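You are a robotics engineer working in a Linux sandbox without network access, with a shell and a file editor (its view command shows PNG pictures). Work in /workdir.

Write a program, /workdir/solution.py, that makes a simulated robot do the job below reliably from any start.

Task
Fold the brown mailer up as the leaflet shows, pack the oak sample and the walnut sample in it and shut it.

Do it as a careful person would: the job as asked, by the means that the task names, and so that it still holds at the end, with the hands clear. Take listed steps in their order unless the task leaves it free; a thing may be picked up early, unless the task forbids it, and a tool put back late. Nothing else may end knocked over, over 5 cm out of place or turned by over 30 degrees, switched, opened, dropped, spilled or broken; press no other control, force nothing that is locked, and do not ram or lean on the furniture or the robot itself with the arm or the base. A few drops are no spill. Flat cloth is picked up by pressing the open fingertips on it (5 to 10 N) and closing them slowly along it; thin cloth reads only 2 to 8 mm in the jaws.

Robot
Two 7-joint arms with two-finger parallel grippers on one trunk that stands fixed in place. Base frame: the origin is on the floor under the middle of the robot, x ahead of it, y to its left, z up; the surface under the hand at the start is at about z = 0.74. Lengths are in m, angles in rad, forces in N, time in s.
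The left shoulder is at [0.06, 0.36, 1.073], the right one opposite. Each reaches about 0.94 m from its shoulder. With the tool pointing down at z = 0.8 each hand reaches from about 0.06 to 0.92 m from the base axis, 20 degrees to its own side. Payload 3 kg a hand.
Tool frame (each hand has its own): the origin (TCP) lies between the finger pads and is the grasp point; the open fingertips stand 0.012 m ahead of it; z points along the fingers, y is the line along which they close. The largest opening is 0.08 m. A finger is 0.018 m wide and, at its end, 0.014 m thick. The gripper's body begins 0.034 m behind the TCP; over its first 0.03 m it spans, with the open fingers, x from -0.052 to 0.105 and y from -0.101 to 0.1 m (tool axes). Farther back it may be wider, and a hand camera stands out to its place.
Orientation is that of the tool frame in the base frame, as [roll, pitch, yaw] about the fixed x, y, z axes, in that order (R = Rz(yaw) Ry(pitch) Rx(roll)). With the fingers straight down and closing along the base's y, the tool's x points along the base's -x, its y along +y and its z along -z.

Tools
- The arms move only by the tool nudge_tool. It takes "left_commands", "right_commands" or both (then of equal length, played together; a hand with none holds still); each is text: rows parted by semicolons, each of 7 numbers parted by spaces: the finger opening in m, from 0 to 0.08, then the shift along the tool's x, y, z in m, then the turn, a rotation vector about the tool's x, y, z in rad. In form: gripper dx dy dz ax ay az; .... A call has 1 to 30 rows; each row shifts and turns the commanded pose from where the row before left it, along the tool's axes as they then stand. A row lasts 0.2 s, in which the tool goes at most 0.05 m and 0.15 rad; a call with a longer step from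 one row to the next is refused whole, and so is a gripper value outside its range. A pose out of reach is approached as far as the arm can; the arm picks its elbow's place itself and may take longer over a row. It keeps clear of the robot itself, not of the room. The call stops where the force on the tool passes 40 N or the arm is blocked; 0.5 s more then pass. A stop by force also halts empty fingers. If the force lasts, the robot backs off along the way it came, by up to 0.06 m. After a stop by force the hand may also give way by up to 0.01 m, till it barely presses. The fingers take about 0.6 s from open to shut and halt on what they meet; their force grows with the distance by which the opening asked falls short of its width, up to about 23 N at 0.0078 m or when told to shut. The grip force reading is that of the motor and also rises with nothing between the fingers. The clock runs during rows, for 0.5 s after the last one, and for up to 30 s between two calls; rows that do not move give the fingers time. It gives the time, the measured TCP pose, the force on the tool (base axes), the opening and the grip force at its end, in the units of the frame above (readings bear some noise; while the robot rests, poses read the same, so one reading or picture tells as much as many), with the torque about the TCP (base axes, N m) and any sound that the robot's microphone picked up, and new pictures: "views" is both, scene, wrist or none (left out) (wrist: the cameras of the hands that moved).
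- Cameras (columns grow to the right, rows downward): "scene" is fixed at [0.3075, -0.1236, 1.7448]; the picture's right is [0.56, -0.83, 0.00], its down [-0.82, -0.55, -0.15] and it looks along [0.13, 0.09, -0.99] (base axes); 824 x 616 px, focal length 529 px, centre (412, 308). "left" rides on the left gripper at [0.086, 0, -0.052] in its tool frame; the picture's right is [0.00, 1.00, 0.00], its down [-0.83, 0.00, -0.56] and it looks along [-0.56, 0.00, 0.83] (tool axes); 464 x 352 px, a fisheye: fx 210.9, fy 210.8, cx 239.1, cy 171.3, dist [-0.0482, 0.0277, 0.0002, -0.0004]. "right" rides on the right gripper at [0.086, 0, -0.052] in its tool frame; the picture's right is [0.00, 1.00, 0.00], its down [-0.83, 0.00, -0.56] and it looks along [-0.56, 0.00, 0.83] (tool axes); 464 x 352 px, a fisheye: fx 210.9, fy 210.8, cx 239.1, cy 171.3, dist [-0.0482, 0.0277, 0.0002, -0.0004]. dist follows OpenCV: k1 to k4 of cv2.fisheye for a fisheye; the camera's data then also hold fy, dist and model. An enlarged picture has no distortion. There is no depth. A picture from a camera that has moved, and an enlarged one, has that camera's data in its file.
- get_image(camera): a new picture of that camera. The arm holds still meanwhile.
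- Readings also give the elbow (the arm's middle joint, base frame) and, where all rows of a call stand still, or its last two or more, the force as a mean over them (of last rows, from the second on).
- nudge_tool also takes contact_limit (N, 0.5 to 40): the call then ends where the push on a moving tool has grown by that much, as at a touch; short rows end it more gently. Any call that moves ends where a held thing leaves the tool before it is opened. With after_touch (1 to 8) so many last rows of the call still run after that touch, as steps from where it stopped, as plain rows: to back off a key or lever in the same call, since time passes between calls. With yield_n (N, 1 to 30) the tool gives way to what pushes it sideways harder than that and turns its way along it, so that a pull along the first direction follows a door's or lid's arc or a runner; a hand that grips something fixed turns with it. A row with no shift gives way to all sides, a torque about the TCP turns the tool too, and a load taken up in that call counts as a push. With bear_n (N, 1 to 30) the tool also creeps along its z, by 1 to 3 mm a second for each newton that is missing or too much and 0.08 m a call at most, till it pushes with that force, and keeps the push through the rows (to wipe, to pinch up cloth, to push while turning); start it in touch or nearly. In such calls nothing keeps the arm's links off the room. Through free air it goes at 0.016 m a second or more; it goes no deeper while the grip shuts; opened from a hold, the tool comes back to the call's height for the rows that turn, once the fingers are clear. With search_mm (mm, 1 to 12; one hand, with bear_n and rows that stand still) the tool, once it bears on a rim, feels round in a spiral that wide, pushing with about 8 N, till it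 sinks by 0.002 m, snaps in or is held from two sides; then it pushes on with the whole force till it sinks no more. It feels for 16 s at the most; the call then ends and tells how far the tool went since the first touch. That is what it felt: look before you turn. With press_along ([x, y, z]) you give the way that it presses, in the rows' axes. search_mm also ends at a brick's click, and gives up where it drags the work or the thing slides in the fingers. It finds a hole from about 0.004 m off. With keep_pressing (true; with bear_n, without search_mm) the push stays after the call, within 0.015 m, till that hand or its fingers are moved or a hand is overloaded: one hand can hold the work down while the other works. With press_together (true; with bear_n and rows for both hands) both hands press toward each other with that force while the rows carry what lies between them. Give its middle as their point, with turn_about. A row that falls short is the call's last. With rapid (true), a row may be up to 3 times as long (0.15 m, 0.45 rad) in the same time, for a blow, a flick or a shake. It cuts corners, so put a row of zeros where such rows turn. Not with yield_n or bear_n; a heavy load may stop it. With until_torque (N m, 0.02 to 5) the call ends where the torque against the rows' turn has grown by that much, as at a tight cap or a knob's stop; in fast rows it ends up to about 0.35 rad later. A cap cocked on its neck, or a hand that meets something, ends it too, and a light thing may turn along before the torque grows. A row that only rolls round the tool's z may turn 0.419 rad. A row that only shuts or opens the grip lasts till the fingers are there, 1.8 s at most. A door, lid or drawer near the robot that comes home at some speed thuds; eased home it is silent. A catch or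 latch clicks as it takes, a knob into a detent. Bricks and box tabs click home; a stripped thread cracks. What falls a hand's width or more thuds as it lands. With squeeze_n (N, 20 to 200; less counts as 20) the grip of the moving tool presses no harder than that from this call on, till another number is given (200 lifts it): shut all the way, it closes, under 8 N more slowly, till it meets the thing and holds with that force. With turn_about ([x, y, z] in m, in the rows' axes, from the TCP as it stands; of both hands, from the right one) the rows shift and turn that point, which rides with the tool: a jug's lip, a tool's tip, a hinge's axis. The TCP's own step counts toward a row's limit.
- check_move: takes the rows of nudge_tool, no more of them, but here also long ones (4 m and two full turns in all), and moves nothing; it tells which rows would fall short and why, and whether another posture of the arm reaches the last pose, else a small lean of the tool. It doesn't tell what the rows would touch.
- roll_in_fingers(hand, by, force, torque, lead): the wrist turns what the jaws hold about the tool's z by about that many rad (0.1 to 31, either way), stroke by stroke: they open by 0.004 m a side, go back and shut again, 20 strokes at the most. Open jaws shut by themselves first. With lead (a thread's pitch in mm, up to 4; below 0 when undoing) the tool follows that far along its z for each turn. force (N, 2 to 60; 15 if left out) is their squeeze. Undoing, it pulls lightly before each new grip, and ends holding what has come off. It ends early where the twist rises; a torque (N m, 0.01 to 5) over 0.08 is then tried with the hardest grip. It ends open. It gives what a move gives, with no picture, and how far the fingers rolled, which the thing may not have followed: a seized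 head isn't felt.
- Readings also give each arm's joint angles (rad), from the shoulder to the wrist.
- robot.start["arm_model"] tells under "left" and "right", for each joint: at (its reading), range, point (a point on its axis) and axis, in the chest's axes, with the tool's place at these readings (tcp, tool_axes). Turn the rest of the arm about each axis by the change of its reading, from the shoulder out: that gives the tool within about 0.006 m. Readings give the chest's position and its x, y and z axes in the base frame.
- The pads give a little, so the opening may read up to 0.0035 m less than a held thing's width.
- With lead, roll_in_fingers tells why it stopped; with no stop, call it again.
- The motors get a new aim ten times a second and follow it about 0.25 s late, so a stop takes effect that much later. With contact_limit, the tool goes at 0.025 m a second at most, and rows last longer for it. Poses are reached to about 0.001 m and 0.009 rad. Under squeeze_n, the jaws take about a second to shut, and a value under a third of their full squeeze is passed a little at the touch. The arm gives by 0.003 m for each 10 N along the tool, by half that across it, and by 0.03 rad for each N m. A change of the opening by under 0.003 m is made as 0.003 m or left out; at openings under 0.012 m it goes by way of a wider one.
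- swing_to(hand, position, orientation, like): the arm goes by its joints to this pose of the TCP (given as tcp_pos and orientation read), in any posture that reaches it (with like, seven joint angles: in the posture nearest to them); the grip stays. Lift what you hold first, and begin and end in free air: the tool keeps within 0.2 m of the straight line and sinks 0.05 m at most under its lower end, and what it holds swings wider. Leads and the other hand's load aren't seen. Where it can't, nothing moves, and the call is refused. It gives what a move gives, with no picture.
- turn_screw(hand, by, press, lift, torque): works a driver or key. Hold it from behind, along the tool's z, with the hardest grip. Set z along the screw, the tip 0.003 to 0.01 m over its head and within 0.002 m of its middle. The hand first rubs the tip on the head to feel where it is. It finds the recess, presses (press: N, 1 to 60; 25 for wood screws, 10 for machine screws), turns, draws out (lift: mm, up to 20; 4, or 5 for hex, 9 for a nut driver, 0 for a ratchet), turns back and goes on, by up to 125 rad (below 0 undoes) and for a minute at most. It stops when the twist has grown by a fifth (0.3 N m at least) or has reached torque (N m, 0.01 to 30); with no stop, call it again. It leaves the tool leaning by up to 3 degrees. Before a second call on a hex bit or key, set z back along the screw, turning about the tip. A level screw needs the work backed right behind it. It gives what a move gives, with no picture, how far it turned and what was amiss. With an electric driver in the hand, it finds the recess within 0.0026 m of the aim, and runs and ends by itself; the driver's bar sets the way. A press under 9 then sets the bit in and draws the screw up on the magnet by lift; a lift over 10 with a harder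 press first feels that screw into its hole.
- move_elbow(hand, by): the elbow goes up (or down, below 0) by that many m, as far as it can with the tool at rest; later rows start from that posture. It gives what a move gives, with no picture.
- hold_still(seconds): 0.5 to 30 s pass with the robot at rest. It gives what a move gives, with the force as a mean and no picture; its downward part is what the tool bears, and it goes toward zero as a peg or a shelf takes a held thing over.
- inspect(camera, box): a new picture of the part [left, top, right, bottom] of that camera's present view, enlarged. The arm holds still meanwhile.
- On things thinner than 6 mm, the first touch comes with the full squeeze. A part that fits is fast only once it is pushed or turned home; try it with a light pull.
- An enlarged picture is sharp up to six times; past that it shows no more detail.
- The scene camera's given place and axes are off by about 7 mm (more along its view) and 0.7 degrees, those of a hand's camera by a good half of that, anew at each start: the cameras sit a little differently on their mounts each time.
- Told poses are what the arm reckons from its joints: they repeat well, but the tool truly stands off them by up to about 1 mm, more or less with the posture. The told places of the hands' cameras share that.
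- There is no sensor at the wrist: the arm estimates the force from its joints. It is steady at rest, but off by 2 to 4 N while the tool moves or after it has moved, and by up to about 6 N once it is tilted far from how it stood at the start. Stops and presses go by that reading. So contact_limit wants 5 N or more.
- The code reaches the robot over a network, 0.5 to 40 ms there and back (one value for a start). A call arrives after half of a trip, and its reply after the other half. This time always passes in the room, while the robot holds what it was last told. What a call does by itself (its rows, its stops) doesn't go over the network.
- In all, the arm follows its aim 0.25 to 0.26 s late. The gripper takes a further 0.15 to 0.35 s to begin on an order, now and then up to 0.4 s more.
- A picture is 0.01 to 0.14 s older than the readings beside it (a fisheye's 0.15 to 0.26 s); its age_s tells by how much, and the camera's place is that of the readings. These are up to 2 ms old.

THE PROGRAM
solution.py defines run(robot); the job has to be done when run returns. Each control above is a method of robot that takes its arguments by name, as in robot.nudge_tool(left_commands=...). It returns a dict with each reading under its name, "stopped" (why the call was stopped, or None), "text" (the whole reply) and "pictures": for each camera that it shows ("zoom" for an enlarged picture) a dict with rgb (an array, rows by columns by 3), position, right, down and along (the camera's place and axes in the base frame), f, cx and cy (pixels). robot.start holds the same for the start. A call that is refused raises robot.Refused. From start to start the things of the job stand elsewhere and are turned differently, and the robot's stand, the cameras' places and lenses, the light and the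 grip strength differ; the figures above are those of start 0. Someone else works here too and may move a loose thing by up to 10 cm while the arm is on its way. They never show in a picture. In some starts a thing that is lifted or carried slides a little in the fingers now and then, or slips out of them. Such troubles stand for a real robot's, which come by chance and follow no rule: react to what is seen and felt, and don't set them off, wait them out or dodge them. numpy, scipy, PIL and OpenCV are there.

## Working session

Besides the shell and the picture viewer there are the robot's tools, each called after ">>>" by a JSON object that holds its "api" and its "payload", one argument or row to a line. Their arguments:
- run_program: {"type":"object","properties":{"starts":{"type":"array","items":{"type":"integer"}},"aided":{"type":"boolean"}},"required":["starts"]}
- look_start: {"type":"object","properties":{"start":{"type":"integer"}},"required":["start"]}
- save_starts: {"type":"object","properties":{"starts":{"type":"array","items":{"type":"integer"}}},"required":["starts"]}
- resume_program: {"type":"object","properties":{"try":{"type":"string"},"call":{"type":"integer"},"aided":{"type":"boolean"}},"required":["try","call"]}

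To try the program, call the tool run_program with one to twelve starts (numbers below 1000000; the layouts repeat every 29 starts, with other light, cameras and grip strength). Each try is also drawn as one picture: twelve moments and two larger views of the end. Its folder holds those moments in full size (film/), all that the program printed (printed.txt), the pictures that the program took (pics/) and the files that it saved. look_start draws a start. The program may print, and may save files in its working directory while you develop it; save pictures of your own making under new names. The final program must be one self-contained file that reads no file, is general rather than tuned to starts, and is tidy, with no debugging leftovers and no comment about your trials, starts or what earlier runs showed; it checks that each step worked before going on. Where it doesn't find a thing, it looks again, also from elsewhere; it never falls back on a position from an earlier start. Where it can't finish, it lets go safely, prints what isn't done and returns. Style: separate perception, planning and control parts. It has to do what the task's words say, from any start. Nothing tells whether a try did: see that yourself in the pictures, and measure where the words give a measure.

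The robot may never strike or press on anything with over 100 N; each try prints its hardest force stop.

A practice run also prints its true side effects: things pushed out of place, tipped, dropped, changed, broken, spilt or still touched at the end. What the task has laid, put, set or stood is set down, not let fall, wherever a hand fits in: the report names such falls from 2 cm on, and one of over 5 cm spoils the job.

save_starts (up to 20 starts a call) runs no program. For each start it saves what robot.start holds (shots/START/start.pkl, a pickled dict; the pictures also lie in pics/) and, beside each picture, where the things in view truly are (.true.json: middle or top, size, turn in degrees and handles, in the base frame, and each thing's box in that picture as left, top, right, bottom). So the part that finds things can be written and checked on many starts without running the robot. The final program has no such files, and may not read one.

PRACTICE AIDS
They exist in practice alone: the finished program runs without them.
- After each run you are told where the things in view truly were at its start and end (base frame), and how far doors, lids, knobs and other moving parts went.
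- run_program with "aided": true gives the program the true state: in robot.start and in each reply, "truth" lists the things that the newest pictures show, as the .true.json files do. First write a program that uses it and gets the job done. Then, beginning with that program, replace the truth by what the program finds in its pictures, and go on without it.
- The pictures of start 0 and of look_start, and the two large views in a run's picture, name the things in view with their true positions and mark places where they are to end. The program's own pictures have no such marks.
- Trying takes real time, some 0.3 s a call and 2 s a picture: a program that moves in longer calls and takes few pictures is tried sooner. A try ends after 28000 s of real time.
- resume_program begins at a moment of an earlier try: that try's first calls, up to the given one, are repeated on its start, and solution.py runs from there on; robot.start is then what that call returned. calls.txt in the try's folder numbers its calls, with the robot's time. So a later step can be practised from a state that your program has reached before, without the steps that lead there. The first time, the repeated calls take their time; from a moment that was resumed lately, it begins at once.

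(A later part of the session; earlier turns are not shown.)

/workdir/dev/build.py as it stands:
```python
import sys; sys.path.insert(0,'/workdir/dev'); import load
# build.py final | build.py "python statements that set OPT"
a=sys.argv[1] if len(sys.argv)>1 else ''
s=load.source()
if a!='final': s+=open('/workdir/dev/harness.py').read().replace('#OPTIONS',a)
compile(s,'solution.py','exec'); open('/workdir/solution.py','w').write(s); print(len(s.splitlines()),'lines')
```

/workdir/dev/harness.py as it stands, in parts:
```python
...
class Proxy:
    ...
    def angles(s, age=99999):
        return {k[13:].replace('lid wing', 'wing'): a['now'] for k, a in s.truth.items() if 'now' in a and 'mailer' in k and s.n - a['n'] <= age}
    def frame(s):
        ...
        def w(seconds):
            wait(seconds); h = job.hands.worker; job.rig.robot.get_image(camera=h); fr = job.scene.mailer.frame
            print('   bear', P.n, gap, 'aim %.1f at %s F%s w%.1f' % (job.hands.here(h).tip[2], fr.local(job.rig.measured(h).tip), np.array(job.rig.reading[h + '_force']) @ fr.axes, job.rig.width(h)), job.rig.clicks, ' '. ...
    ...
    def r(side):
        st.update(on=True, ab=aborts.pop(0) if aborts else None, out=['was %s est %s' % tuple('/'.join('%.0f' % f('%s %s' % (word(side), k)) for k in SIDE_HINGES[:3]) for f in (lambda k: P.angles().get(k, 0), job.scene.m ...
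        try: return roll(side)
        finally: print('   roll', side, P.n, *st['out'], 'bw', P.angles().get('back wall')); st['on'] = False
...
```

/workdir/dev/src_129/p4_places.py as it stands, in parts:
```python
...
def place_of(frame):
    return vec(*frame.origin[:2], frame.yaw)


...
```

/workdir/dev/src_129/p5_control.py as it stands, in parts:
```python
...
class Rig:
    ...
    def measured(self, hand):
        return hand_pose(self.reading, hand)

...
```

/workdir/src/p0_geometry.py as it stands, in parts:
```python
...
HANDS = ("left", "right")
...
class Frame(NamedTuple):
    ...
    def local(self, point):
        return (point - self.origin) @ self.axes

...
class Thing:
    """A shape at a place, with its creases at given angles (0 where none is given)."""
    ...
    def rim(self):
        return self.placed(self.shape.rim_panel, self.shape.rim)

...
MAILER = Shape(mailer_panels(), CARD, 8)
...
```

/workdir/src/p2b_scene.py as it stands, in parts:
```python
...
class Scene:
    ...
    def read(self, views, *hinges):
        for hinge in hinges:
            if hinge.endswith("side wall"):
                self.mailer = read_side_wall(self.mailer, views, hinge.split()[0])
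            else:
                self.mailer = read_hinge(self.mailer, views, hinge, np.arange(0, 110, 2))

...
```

View /workdir/dev/m.png

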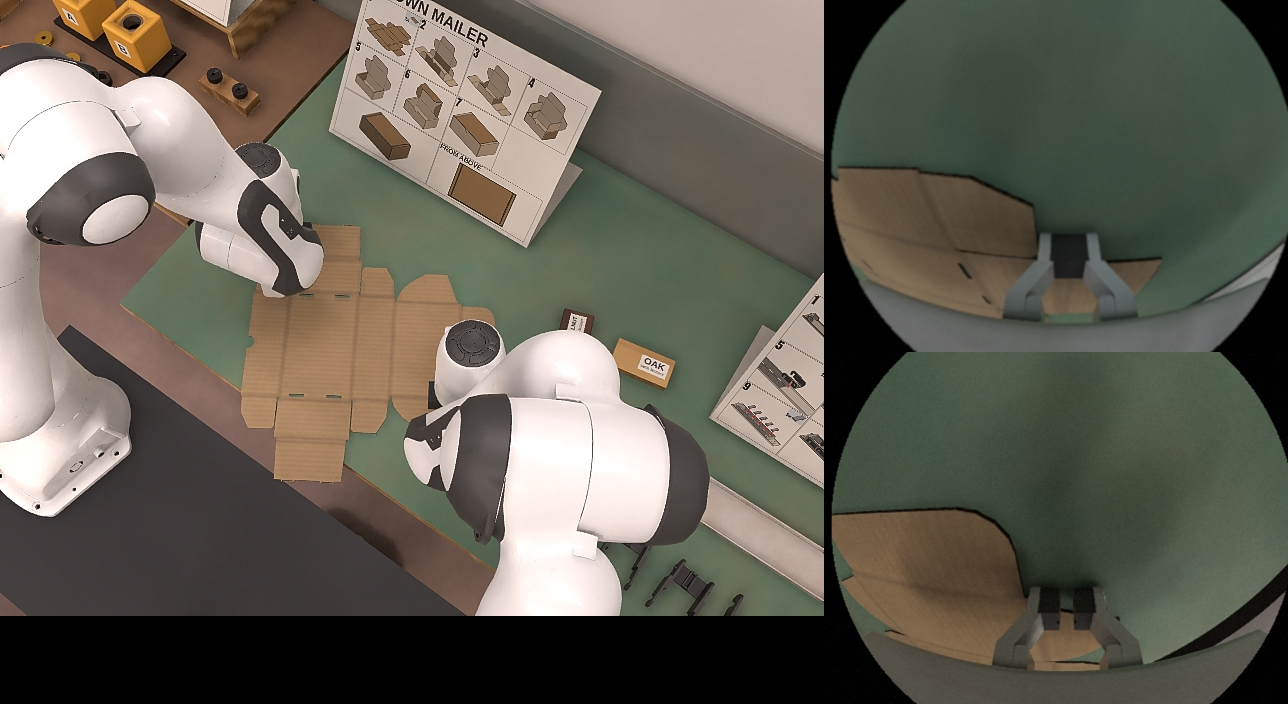

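```bash
cd /workdir; python3 - <<'EOF'
s=open('dev/harness.py').read()
if 'def slide_log' not in s:
    s+='''
def slide_log(job, P):
    """play the strokes in pieces; print the forces and the blank's nearest corner to the robot"""
    mv = job.rig.move
    def move(paths, step=40, *a, **k):
        if step != 9: return mv(paths, step, *a, **k)
        rows = job.rig.rows(paths, step); n = len(rows['left'])
        for i in range(0, n, 3):
            mv({h: w[i:i + 3] for h, w in rows.items()}, 45); r = job.rig.reading
            F = [np.array(r[h + '_force']) for h in HANDS]
            if i % 12 == 0 or max(np.linalg.norm(f) for f in F) > 7:
                P.get_image(camera='scene'); f = P.frame(); rim = Thing(MAILER, f).rim(); j = rim[:, 0].argmin()
                print('   row', i, P.n, 'F', *F, 'at', place_of(f), 'nearest', MAILER.names[MAILER.rim_panel[j]], rim[j, :2], 'tips', *[f.local(job.rig.measured(h).tip) for h in HANDS], {k: a for k, a in P.angles(1).items() if abs(a) > .3})
    job.rig.move = move
'''
    open('dev/harness.py','w').write(s)
EOF
python3 dev/build.py "OPT.update(verbose=0,dump=False,until='lay the blank',hook=slide_log)"
```

```text
2283 lines
```

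>>> {"api": "run_program", "payload": {
  "starts": [1752,1763],
  "aided": true
}}

```text
start 1752: the program crashed; ended at 0 s after 0 calls; force stops 0; side effects: none; picture: runs/133_start1752/film.png
truly, at the start (base frame, m): brown mailer middle [0.504, 0.187, 0.741], turned 122.0 degrees; oak sample middle [0.373, -0.138, 0.748], turned -80.0 degrees; brown mailer inside top [0.5, 0.185, 0.743], turned 122.0 degrees; walnut sample middle [0.61, -0.195, 0.748], turned 18.0 degrees; brown mailer front wall middle [0.577, 0.234, 0.741], turned to 0.0 degrees (shut 90.0, open 0.0); brown mailer right outer wall middle [0.438, 0.292, 0.741], turned to -0.0 degrees (shut 90.0, open 0.0); brown mailer back wall middle [0.43, 0.141, 0.741], turned to -0.0 degrees (shut 90.0, open 0.0); brown mailer right front ear middle [0.515, 0.33, 0.741], turned to -0.0 degrees (shut 90.0, open 0.0); brown mailer right wall top middle [0.42, 0.321, 0.741], turned to 0.0 degrees (shut 90.0, open 0.0); brown mailer right back ear middle [0.37, 0.239, 0.741], turned to 0.0 degrees (shut 90.0, open 0.0); brown mailer right inner wall middle [0.402, 0.349, 0.741], turned to 0.0 degrees (shut 90.0, open 0.0); brown mailer left outer wall middle [0.57, 0.082, 0.741], turned to -0.0 degrees (shut 90.0, open 0.0); brown mailer left front ear middle [0.638, 0.136, 0.741], turned to -0.0 degrees (shut 90.0, open 0.0); brown mailer left back ear middle [0.493, 0.045, 0.741], turned to 0.0 degrees (shut 90.0, open 0.0); end bracket middle [0.475, -0.338, 0.757], turned 5.0 degrees; brown mailer lid middle [0.358, 0.096, 0.741], turned to -0.0 degrees (shut 90.0, open 0.0)
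truly, at the end (base frame, m): brown mailer middle [0.504, 0.187, 0.741], turned 122.0 degrees; oak sample middle [0.373, -0.138, 0.748], turned -80.0 degrees; brown mailer inside top [0.5, 0.185, 0.743], turned 122.0 degrees; walnut sample middle [0.61, -0.195, 0.748], turned 18.0 degrees; brown mailer front wall middle [0.577, 0.234, 0.741], turned to 0.0 degrees (shut 90.0, open 0.0); brown mailer right outer wall middle [0.438, 0.292, 0.741], turned to -0.0 degrees (shut 90.0, open 0.0); brown mailer back wall middle [0.43, 0.141, 0.741], turned to -0.0 degrees (shut 90.0, open 0.0); brown mailer right front ear middle [0.515, 0.33, 0.741], turned to -0.0 degrees (shut 90.0, open 0.0); brown mailer right wall top middle [0.42, 0.321, 0.741], turned to 0.0 degrees (shut 90.0, open 0.0); brown mailer right back ear middle [0.37, 0.239, 0.741], turned to 0.0 degrees (shut 90.0, open 0.0); brown mailer right inner wall middle [0.402, 0.349, 0.741], turned to 0.0 degrees (shut 90.0, open 0.0); brown mailer left outer wall middle [0.57, 0.082, 0.741], turned to -0.0 degrees (shut 90.0, open 0.0); brown mailer left front ear middle [0.638, 0.136, 0.741], turned to -0.0 degrees (shut 90.0, open 0.0); brown mailer left back ear middle [0.493, 0.045, 0.741], turned to 0.0 degrees (shut 90.0, open 0.0); end bracket middle [0.475, -0.338, 0.757], turned 5.0 degrees; brown mailer lid middle [0.358, 0.096, 0.741], turned to -0.0 degrees (shut 90.0, open 0.0)
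truly, parts that move: brown mailer front wall turns from 90 (shut) to 0 (open) degrees: 0 at the start, 0 to 0 on the way, 0 at the end; brown mailer right outer wall turns from 90 (shut) to 0 (open) degrees: -0 at the start, -0 to -0 on the way, -0 at the end; brown mailer back wall turns from 90 (shut) to 0 (open) degrees: -0 at the start, -0 to -0 on the way, -0 at the end; brown mailer right front ear turns from 90 (shut) to 0 (open) degrees: -0 at the start, -0 to -0 on the way, -0 at the end; brown mailer right wall top turns from 90 (shut) to 0 (open) degrees: 0 at the start, 0 to 0 on the way, 0 at the end; brown mailer right back ear turns from 90 (shut) to 0 (open) degrees: 0 at the start, 0 to 0 on the way, 0 at the end; brown mailer right inner wall turns from 90 (shut) to 0 (open) degrees: 0 at the start, 0 to 0 on the way, 0 at the end; brown mailer left outer wall turns from 90 (shut) to 0 (open) degrees: -0 at the start, -0 to -0 on the way, -0 at the end
Traceback (most recent call last):
  File "solution.py", line 2087, in <module>
    OPT.update(verbose=0,dump=False,until='lay the blank',hook=slide_log)
                                                               ^^^^^^^^^
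NameError: name 'slide_log' is not defined. Did you mean: 'side_lip'?

start 1763: the program crashed; ended at 0 s after 0 calls; force stops 0; side effects: none; picture: runs/133_start1763/film.png
truly, at the start (base frame, m): brown mailer middle [0.44, 0.195, 0.741], turned 156.0 degrees; oak sample middle [0.489, -0.158, 0.748], turned 49.0 degrees; brown mailer inside top [0.439, 0.192, 0.743], turned 156.0 degrees; walnut sample middle [0.667, -0.083, 0.748], turned 80.0 degrees; end bracket middle [0.525, -0.338, 0.757], turned 5.0 degrees; brown mailer front wall middle [0.476, 0.274, 0.741], turned to 0.0 degrees (shut 90.0, open 0.0); brown mailer left front ear middle [0.58, 0.226, 0.741], turned to -0.0 degrees (shut 90.0, open 0.0); brown mailer left lid wing middle [0.465, -0.005, 0.741], turned to 0.0 degrees (shut 90.0, open 0.0); brown mailer left outer wall middle [0.553, 0.145, 0.741], turned to -0.0 degrees (shut 90.0, open 0.0); brown mailer right front ear middle [0.371, 0.321, 0.741], turned to -0.0 degrees (shut 90.0, open 0.0); brown mailer back wall middle [0.405, 0.116, 0.741], turned to -0.0 degrees (shut 90.0, open 0.0); brown mailer left wall top middle [0.584, 0.131, 0.741], turned to 0.0 degrees (shut 90.0, open 0.0); brown mailer right outer wall middle [0.327, 0.246, 0.741], turned to -0.0 degrees (shut 90.0, open 0.0); brown mailer left back ear middle [0.51, 0.07, 0.741], turned to 0.0 degrees (shut 90.0, open 0.0); brown mailer left inner wall middle [0.615, 0.117, 0.741], turned to 0.0 degrees (shut 90.0, open 0.0); brown mailer right wall top middle [0.296, 0.26, 0.741], turned to -0.0 degrees (shut 90.0, open 0.0)
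truly, at the end (base frame, m): brown mailer middle [0.44, 0.195, 0.741], turned 156.0 degrees; oak sample middle [0.489, -0.158, 0.748], turned 49.0 degrees; brown mailer inside top [0.439, 0.192, 0.743], turned 156.0 degrees; walnut sample middle [0.667, -0.083, 0.748], turned 80.0 degrees; end bracket middle [0.525, -0.338, 0.757], turned 5.0 degrees; brown mailer front wall middle [0.476, 0.274, 0.741], turned to 0.0 degrees (shut 90.0, open 0.0); brown mailer left front ear middle [0.58, 0.226, 0.741], turned to -0.0 degrees (shut 90.0, open 0.0); brown mailer left lid wing middle [0.465, -0.005, 0.741], turned to 0.0 degrees (shut 90.0, open 0.0); brown mailer left outer wall middle [0.553, 0.145, 0.741], turned to -0.0 degrees (shut 90.0, open 0.0); brown mailer right front ear middle [0.371, 0.321, 0.741], turned to -0.0 degrees (shut 90.0, open 0.0); brown mailer back wall middle [0.405, 0.116, 0.741], turned to -0.0 degrees (shut 90.0, open 0.0); brown mailer left wall top middle [0.584, 0.131, 0.741], turned to 0.0 degrees (shut 90.0, open 0.0); brown mailer right outer wall middle [0.327, 0.246, 0.741], turned to -0.0 degrees (shut 90.0, open 0.0); brown mailer left back ear middle [0.51, 0.07, 0.741], turned to 0.0 degrees (shut 90.0, open 0.0); brown mailer left inner wall middle [0.615, 0.117, 0.741], turned to 0.0 degrees (shut 90.0, open 0.0); brown mailer right wall top middle [0.296, 0.26, 0.741], turned to -0.0 degrees (shut 90.0, open 0.0)
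truly, parts that move: brown mailer front wall turns from 90 (shut) to 0 (open) degrees: 0 at the start, 0 to 0 on the way, 0 at the end; brown mailer left front ear turns from 90 (shut) to 0 (open) degrees: -0 at the start, -0 to -0 on the way, -0 at the end; brown mailer left lid wing turns from 90 (shut) to 0 (open) degrees: 0 at the start, 0 to 0 on the way, 0 at the end; brown mailer left outer wall turns from 90 (shut) to 0 (open) degrees: -0 at the start, -0 to -0 on the way, -0 at the end; brown mailer right front ear turns from 90 (shut) to 0 (open) degrees: -0 at the start, -0 to -0 on the way, -0 at the end; brown mailer back wall turns from 90 (shut) to 0 (open) degrees: -0 at the start, -0 to -0 on the way, -0 at the end; brown mailer left wall top turns from 90 (shut) to 0 (open) degrees: 0 at the start, 0 to 0 on the way, 0 at the end; brown mailer right outer wall turns from 90 (shut) to 0 (open) degrees: -0 at the start, -0 to -0 on the way, -0 at the end
Traceback (most recent call last):
  File "solution.py", line 2087, in <module>
    OPT.update(verbose=0,dump=False,until='lay the blank',hook=slide_log)
                                                               ^^^^^^^^^
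NameError: name 'slide_log' is not defined. Did you mean: 'side_lip'?
```

```bash
cd /workdir; python3 dev/build.py "OPT.update(verbose=0,dump=False,until='lay the blank',hook=lambda j,P: slide_log(j,P))"
```

```text
2283 lines
```

>>> {"api": "run_program", "payload": {
  "starts": [1752,1763],
  "aided": true
}}

```text
start 1752: the program ran to its end; ended at 224 s after 177 calls; force stops 2, the hardest at 40 N; side effects: none; picture: runs/134_start1752/film.png
truly, at the start (base frame, m): brown mailer middle [0.504, 0.187, 0.741], turned 122.0 degrees; oak sample middle [0.373, -0.138, 0.748], turned -80.0 degrees; brown mailer inside top [0.5, 0.185, 0.743], turned 122.0 degrees; walnut sample middle [0.61, -0.195, 0.748], turned 18.0 degrees; brown mailer front wall middle [0.577, 0.234, 0.741], turned to 0.0 degrees (shut 90.0, open 0.0); brown mailer right outer wall middle [0.438, 0.292, 0.741], turned to -0.0 degrees (shut 90.0, open 0.0); brown mailer back wall middle [0.43, 0.141, 0.741], turned to -0.0 degrees (shut 90.0, open 0.0); brown mailer right front ear middle [0.515, 0.33, 0.741], turned to -0.0 degrees (shut 90.0, open 0.0); brown mailer right wall top middle [0.42, 0.321, 0.741], turned to 0.0 degrees (shut 90.0, open 0.0); brown mailer right back ear middle [0.37, 0.239, 0.741], turned to 0.0 degrees (shut 90.0, open 0.0); brown mailer right inner wall middle [0.402, 0.349, 0.741], turned to 0.0 degrees (shut 90.0, open 0.0); brown mailer left outer wall middle [0.57, 0.082, 0.741], turned to -0.0 degrees (shut 90.0, open 0.0); brown mailer left front ear middle [0.638, 0.136, 0.741], turned to -0.0 degrees (shut 90.0, open 0.0); brown mailer left back ear middle [0.493, 0.045, 0.741], turned to 0.0 degrees (shut 90.0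, open 0.0); end bracket middle [0.475, -0.338, 0.757], turned 5.0 degrees; brown mailer lid middle [0.358, 0.096, 0.741], turned to -0.0 degrees (shut 90.0, open 0.0)
truly, at the end (base frame, m): brown mailer middle [0.339, 0.102, 0.742], turned -89.0 degrees; oak sample middle [0.634, -0.307, 0.748], turned -80.0 degrees; brown mailer inside top [0.343, 0.102, 0.743], turned -89.0 degrees; walnut sample middle [0.61, -0.195, 0.748], turned 18.0 degrees; brown mailer left back ear middle [0.424, 0.218, 0.742], turned to 0.0 degrees (shut 90.0, open 0.0); brown mailer left lid wing middle [0.511, 0.209, 0.742], turned to 0.0 degrees (shut 90.0, open 0.0); brown mailer left inner wall middle [0.337, 0.293, 0.742], turned to 0.0 degrees (shut 90.0, open 0.0); brown mailer right inner wall middle [0.342, -0.089, 0.742], turned to 0.0 degrees (shut 90.0, open 0.0); brown mailer right back ear middle [0.426, -0.012, 0.742], turned to 0.0 degrees (shut 90.0, open 0.0); brown mailer left wall top middle [0.338, 0.26, 0.742], turned to 0.0 degrees (shut 90.0, open 0.0); brown mailer right wall top middle [0.341, -0.056, 0.742], turned to 0.0 degrees (shut 90.0, open 0.0); brown mailer left outer wall middle [0.338, 0.226, 0.742], turned to -0.0 degrees (shut 90.0, open 0.0); brown mailer right lid wing middle [0.514, 0.0, 0.742], turned to 0.0 degrees (shut 90.0, open 0.0); brown mailer right outer wall middle [0.341, -0.022, 0.742], turned to -0.0 degrees (shut 90.0, open 0.0); end bracket middle [0.475, -0.338, 0.757], turned 5.0 degrees; brown mailer back wall middle [0.427, 0.103, 0.742], turned to -0.0 degrees (shut 90.0, open 0.0)
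truly, parts that move: brown mailer front wall turns from 90 (shut) to 0 (open) degrees: 0 at the start, 0 to 0 on the way, 0 at the end; brown mailer right outer wall turns from 90 (shut) to 0 (open) degrees: -0 at the start, -0 to -0 on the way, -0 at the end; brown mailer back wall turns from 90 (shut) to 0 (open) degrees: -0 at the start, -0 to -0 on the way, -0 at the end; brown mailer right front ear turns from 90 (shut) to 0 (open) degrees: -0 at the start, -0 to 0.1 on the way, 0.1 at the end; brown mailer right wall top turns from 90 (shut) to 0 (open) degrees: 0 at the start, 0 to 0 on the way, 0 at the end; brown mailer right back ear turns from 90 (shut) to 0 (open) degrees: 0 at the start, 0 to 0 on the way, 0 at the end; brown mailer right inner wall turns from 90 (shut) to 0 (open) degrees: 0 at the start, 0 to 0 on the way, 0 at the end; brown mailer left outer wall turns from 90 (shut) to 0 (open) degrees: -0 at the start, -0 to -0 on the way, -0 at the end
5] nearest tuck flap [179.7  19.9] tips [151.8 -71.4   1.3] [-151.7   82.4    1.2] {}
   row 24 91 F [ 0.7 -1.2  1. ] [-1.4 -1.  -1.8] at [433.  127.7 138.1] nearest tuck flap [197.7 -24.5] tips [156.2 -71.2   1.1] [-153.7   71.2    1.5] {}
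   row 36 96 F [-0.5  0.8 -1.1] [ 0.2 -0.7  0.3] at [423.4 134.6 152.4] nearest right inner wall [208. 195.] tips [158.2 -70.9   0.5] [-154.    71.     1.5] {}
   row 0 113 F [ 0.  -0.6 -0.9] [-0.8 -0.5 -0.8] at [423.3 134.4 152.5] nearest right inner wall [207.8 194.3] tips [-156.   -73.1    0.7] [ 95.  235.    0.5] {}
   row 12 118 F [ 1.1 -0.4 -1.6] [-0.1  0.5 -0.5] at [408.8 138.6 167.7] nearest right back tab [184.7 153.2] tips [-155.8  -75.1    0.3] [ 95.3 232.8   0.5] {}
   row 24 123 F [ 0.5 -1.3 -0.9] [-2.1 -1.  -0.5] at [ 395.   139.4 -176.9] nearest right front tab [171.5 161.1] tips [-155.5  -76.8    0.6] [ 95.1 230.9   0.7] {}
   row 36 128 F [ 2.3 -1.3 -0.4] [-1.  -0.4 -0.8] at [ 381.7  137.3 -161.7] nearest right inner wall [159.4 112.7] tips [-155.6  -78.1    1. ] [ 95.3 229.8   0.9] {}
   row 48 133 F [ 1.9 -1.7 -0.8] [-1.2 -1.  -0.5] at [ 369.7  133.4 -146.6] nearest right inner wall [161.4  51.8] tips [-155.7  -78.6    0.5] [ 95.2 229.7   0.7] {}
   row 60 138 F [0.6 0.6 0.9] [-0.9 -0.9 -0.1] at [ 358.7  127.5 -131.3] nearest right inner wall [179.   -0.3] tips [-155.8  -77.9    0.9] [ 94.6 230.1   0.5] {}
   stop 141 stopped in row 3 (right hand): the force on the tool passed its limit at 40 N (the reading l [ 127.5 -113.9    1.1] F[-0.4  0.9 -0.5] q[ 0.3  0.3  0.1  2.8  0.9 -0.1 -1. ] r [-167.5  151.8    2.6] F[-1.1 -0.3  0.6] q[ 0.1  0.6  0.4  2.2 -0.6  0.4 -1.6]
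   row 69 143 F [ 1.  -0.6 -0.1] [-3.  -4.   7.5] at [ 351.1  124.1 -119.2] nearest right front ear [196.  74.] tips [-155.8  -73.     0.7] [ 98.1 231.4   0.3] {}
   stop 144 stopped in row 3 (right hand): the force on the tool passed its limit at 40 N (the reading l [ 136.2 -109.6    1.1] F[0.  1.  0.5] q[ 0.2  0.3  0.2  2.9  1.  -0.1 -1. ] r [-172.1  140.8    0.3] F[-0.4  2.1 -0.8] q[ 0.1  0.6  0.4  2.2 -0.6  0.4 -1.7]
   row 72 146 F [ 1.7 -0.6 -1.2] [-1.6 -0.2 -1.8] at [ 349.2  120.2 -116. ] nearest right front ear [197.2  61.4] tips [-156.2  -74.7    1.4] [ 95.8 232.5   0.2] {}
   row 0 166 F [-0.8 -0.8 -1.7] [-0.9  0.9 -0.8] at [ 347.2  113.  -105.5] nearest right front ear [208.5  27.5] tips [-154.3   70.7    2.3] [156.4 -73.1   0.9] {}
lay the blank in place n177 t224 real359 True at [340.5 102.5 270.8] err [-0.4  1.2 -0.1] 0.1 |

start 1763: the program ran to its end; ended at 165 s after 135 calls; force stops 1, the hardest at 40 N; side effects: none; picture: runs/134_start1763/film.png
truly, at the start (base frame, m): brown mailer middle [0.44, 0.195, 0.741], turned 156.0 degrees; oak sample middle [0.489, -0.158, 0.748], turned 49.0 degrees; brown mailer inside top [0.439, 0.192, 0.743], turned 156.0 degrees; walnut sample middle [0.667, -0.083, 0.748], turned 80.0 degrees; end bracket middle [0.525, -0.338, 0.757], turned 5.0 degrees; brown mailer front wall middle [0.476, 0.274, 0.741], turned to 0.0 degrees (shut 90.0, open 0.0); brown mailer left front ear middle [0.58, 0.226, 0.741], turned to -0.0 degrees (shut 90.0, open 0.0); brown mailer left lid wing middle [0.465, -0.005, 0.741], turned to 0.0 degrees (shut 90.0, open 0.0); brown mailer left outer wall middle [0.553, 0.145, 0.741], turned to -0.0 degrees (shut 90.0, open 0.0); brown mailer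 right front ear middle [0.371, 0.321, 0.741], turned to -0.0 degrees (shut 90.0, open 0.0); brown mailer back wall middle [0.405, 0.116, 0.741], turned to -0.0 degrees (shut 90.0, open 0.0); brown mailer left wall top middle [0.584, 0.131, 0.741], turned to 0.0 degrees (shut 90.0, open 0.0); brown mailer right outer wall middle [0.327, 0.246, 0.741], turned to -0.0 degrees (shut 90.0, open 0.0); brown mailer left back ear middle [0.51, 0.07, 0.741], turned to 0.0 degrees (shut 90.0, open 0.0); brown mailer left inner wall middle [0.615, 0.117, 0.741], turned to 0.0 degrees (shut 90.0, open 0.0); brown mailer right wall top middle [0.296, 0.26, 0.741], turned to -0.0 degrees (shut 90.0, open 0.0)
truly, at the end (base frame, m): brown mailer middle [0.393, 0.101, 0.742], turned -90.0 degrees; oak sample middle [0.4, -0.252, 0.748], turned 48.0 degrees; brown mailer inside top [0.397, 0.101, 0.743], turned -90.0 degrees; walnut sample middle [0.68, -0.21, 0.748], turned 80.0 degrees; brown mailer left inner wall middle [0.392, 0.292, 0.742], turned to 0.0 degrees (shut 90.0, open 0.0); brown mailer right inner wall middle [0.394, -0.09, 0.742], turned to 0.0 degrees (shut 90.0, open 0.0); brown mailer left wall top middle [0.392, 0.259, 0.742], turned to 0.0 degrees (shut 90.0, open 0.0); brown mailer left back ear middle [0.478, 0.216, 0.742], turned to 0.0 degrees (shut 90.0, open 0.0); brown mailer right wall top middle [0.394, -0.057, 0.742], turned to 0.0 degrees (shut 90.0, open 0.0); brown mailer left outer wall middle [0.393, 0.225, 0.742], turned to 0.0 degrees (shut 90.0, open 0.0); brown mailer right back ear middle [0.479, -0.014, 0.742], turned to 0.0 degrees (shut 90.0, open 0.0); brown mailer right outer wall middle [0.394, -0.023, 0.742], turned to 0.0 degrees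 (shut 90.0, open 0.0); brown mailer left lid wing middle [0.566, 0.206, 0.742], turned to 0.0 degrees (shut 90.0, open 0.0); brown mailer right lid wing middle [0.567, -0.003, 0.742], turned to 0.0 degrees (shut 90.0, open 0.0); brown mailer left front ear middle [0.307, 0.215, 0.742], turned to 0.0 degrees (shut 90.0, open 0.0); brown mailer right front ear middle [0.308, -0.015, 0.742], turned to 0.0 degrees (shut 90.0, open 0.0)
truly, parts that move: brown mailer front wall turns from 90 (shut) to 0 (open) degrees: 0 at the start, 0 to 0 on the way, -0 at the end; brown mailer left front ear turns from 90 (shut) to 0 (open) degrees: -0 at the start, -0 to 0.2 on the way, 0 at the end; brown mailer left lid wing turns from 90 (shut) to 0 (open) degrees: 0 at the start, 0 to 0 on the way, 0 at the end; brown mailer left outer wall turns from 90 (shut) to 0 (open) degrees: -0 at the start, -0 to -0 on the way, 0 at the end; brown mailer right front ear turns from 90 (shut) to 0 (open) degrees: -0 at the start, -0 to -0 on the way, 0 at the end; brown mailer back wall turns from 90 (shut) to 0 (open) degrees: -0 at the start, -0 to -0 on the way, -0 at the end; brown mailer left wall top turns from 90 (shut) to 0 (open) degrees: 0 at the start, 0 to 0 on the way, 0 at the end; brown mailer right outer wall turns from 90 (shut) to 0 (open) degrees: -0 at the start, -0 to -0 on the way, 0 at the end
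   (fit sup 0.00)
   follow 14 True sup 0.96 err [-2.3  1.9  0. ] -0.3
find the blank n14 t17 real15 True at [441.5 192.8 155.5] err [-2.3  1.9  0. ] -0.3 | 
calibrate the cameras n29 t32 real28 True at [441.  195.  155.9] err [-1. -0. -0.] 0.0 | 
   mounts [-6.4  0.6  3.  -4.4 -2.7 -7.2] [-3.3 -0.7  4.1  1.1 -0.4 -8. ] z 740.2999841016522
choose where to work n45 t52 real44 True at [441.4 195.1 155.8] err [-1.3 -0.3  0. ] -0.0 | 
   places [400. 100. -88.] [520.  60. -92.] [array([ 489.6, -158.8,   48.7]), array([667. , -83.6,  80. ])]
make room on the bench n89 t105 real109 True at [441.4 195.2 155.8] err [-1.3 -0.3  0. ] 0.0 | 
   row 0 98 F [-1.  -4.  -0.2] [-2.1  0.9 -0.1] at [440.7 195.4 155.9] nearest right inner wall [222.  242.3] tips [-157.8  -71.7    1. ] [ 94.4 233.2   1.4] {}
   row 12 103 F [-1.8 -3.2  1.6] [-2.5  0.7 -0.9] at [434.2 194.3 169.1] nearest right back tab [209.8 203.3] tips [-155.7  -71.3    1.3] [ 93.7 235.4   1.4] {}
   row 24 108 F [ 1.5 -2.2 -0.4] [-1.5  0.4  0.4] at [ 424.1  191.7 -177.7] nearest right front tab [201.  216.5] tips [-156.2  -70.8    1.1] [ 90.3 238.2   1.1] {}
   row 36 113 F [-1.4 -1.2  0.3] [-1.2 -0.2 -0.8] at [ 414.   185.2 -163.8] nearest right inner wall [191.  168.9] tips [-155.7  -68.1    1.1] [ 90.6 239.9   1.1] {}
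   row 48 118 F [ 0.5  0.4 -0.7] [-1.7 -0.9 -0.4] at [ 398.7  161.5 -137.7] nearest right inner wall [205.7  48.4] tips [-155.9  -67.7    1.1] [ 90.8 241.9   1. ] {}
   stop 120 stopped in row 3 (right hand): the force on the tool passed its limit at 40 N (the reading l [  54.5 -106.6    1.2] F[ 0.9  1.6 -0.3] q[ 0.4  0.4 -0.1  2.7  0.6  0.1 -0.9] r [-189.3  204.9    0.5] F[ 1.6 -0.3  1.1] q[ 0.1  0.7  0.4  2.1 -0.6  0.5 -1.6]
   row 60 124 F [ 0.1 -2.2  0.1] [-2.6 -0.4  1.2] at [ 391.1  129.  -110.4] nearest right front ear [245.6  55.7] tips [-156.1  -67.1    1.3] [ 92.8 241.6   0.6] {}
lay the blank in place n135 t165 real236 True at [394.4 100.9 270.4] err [-0.2  1.2  0. ] 0.0 |
```

```bash
cd /workdir; cp dev/final_131.py solution.py; cmp solution.py runs/131_start1748/solution.py && echo same
```

```text
same
```

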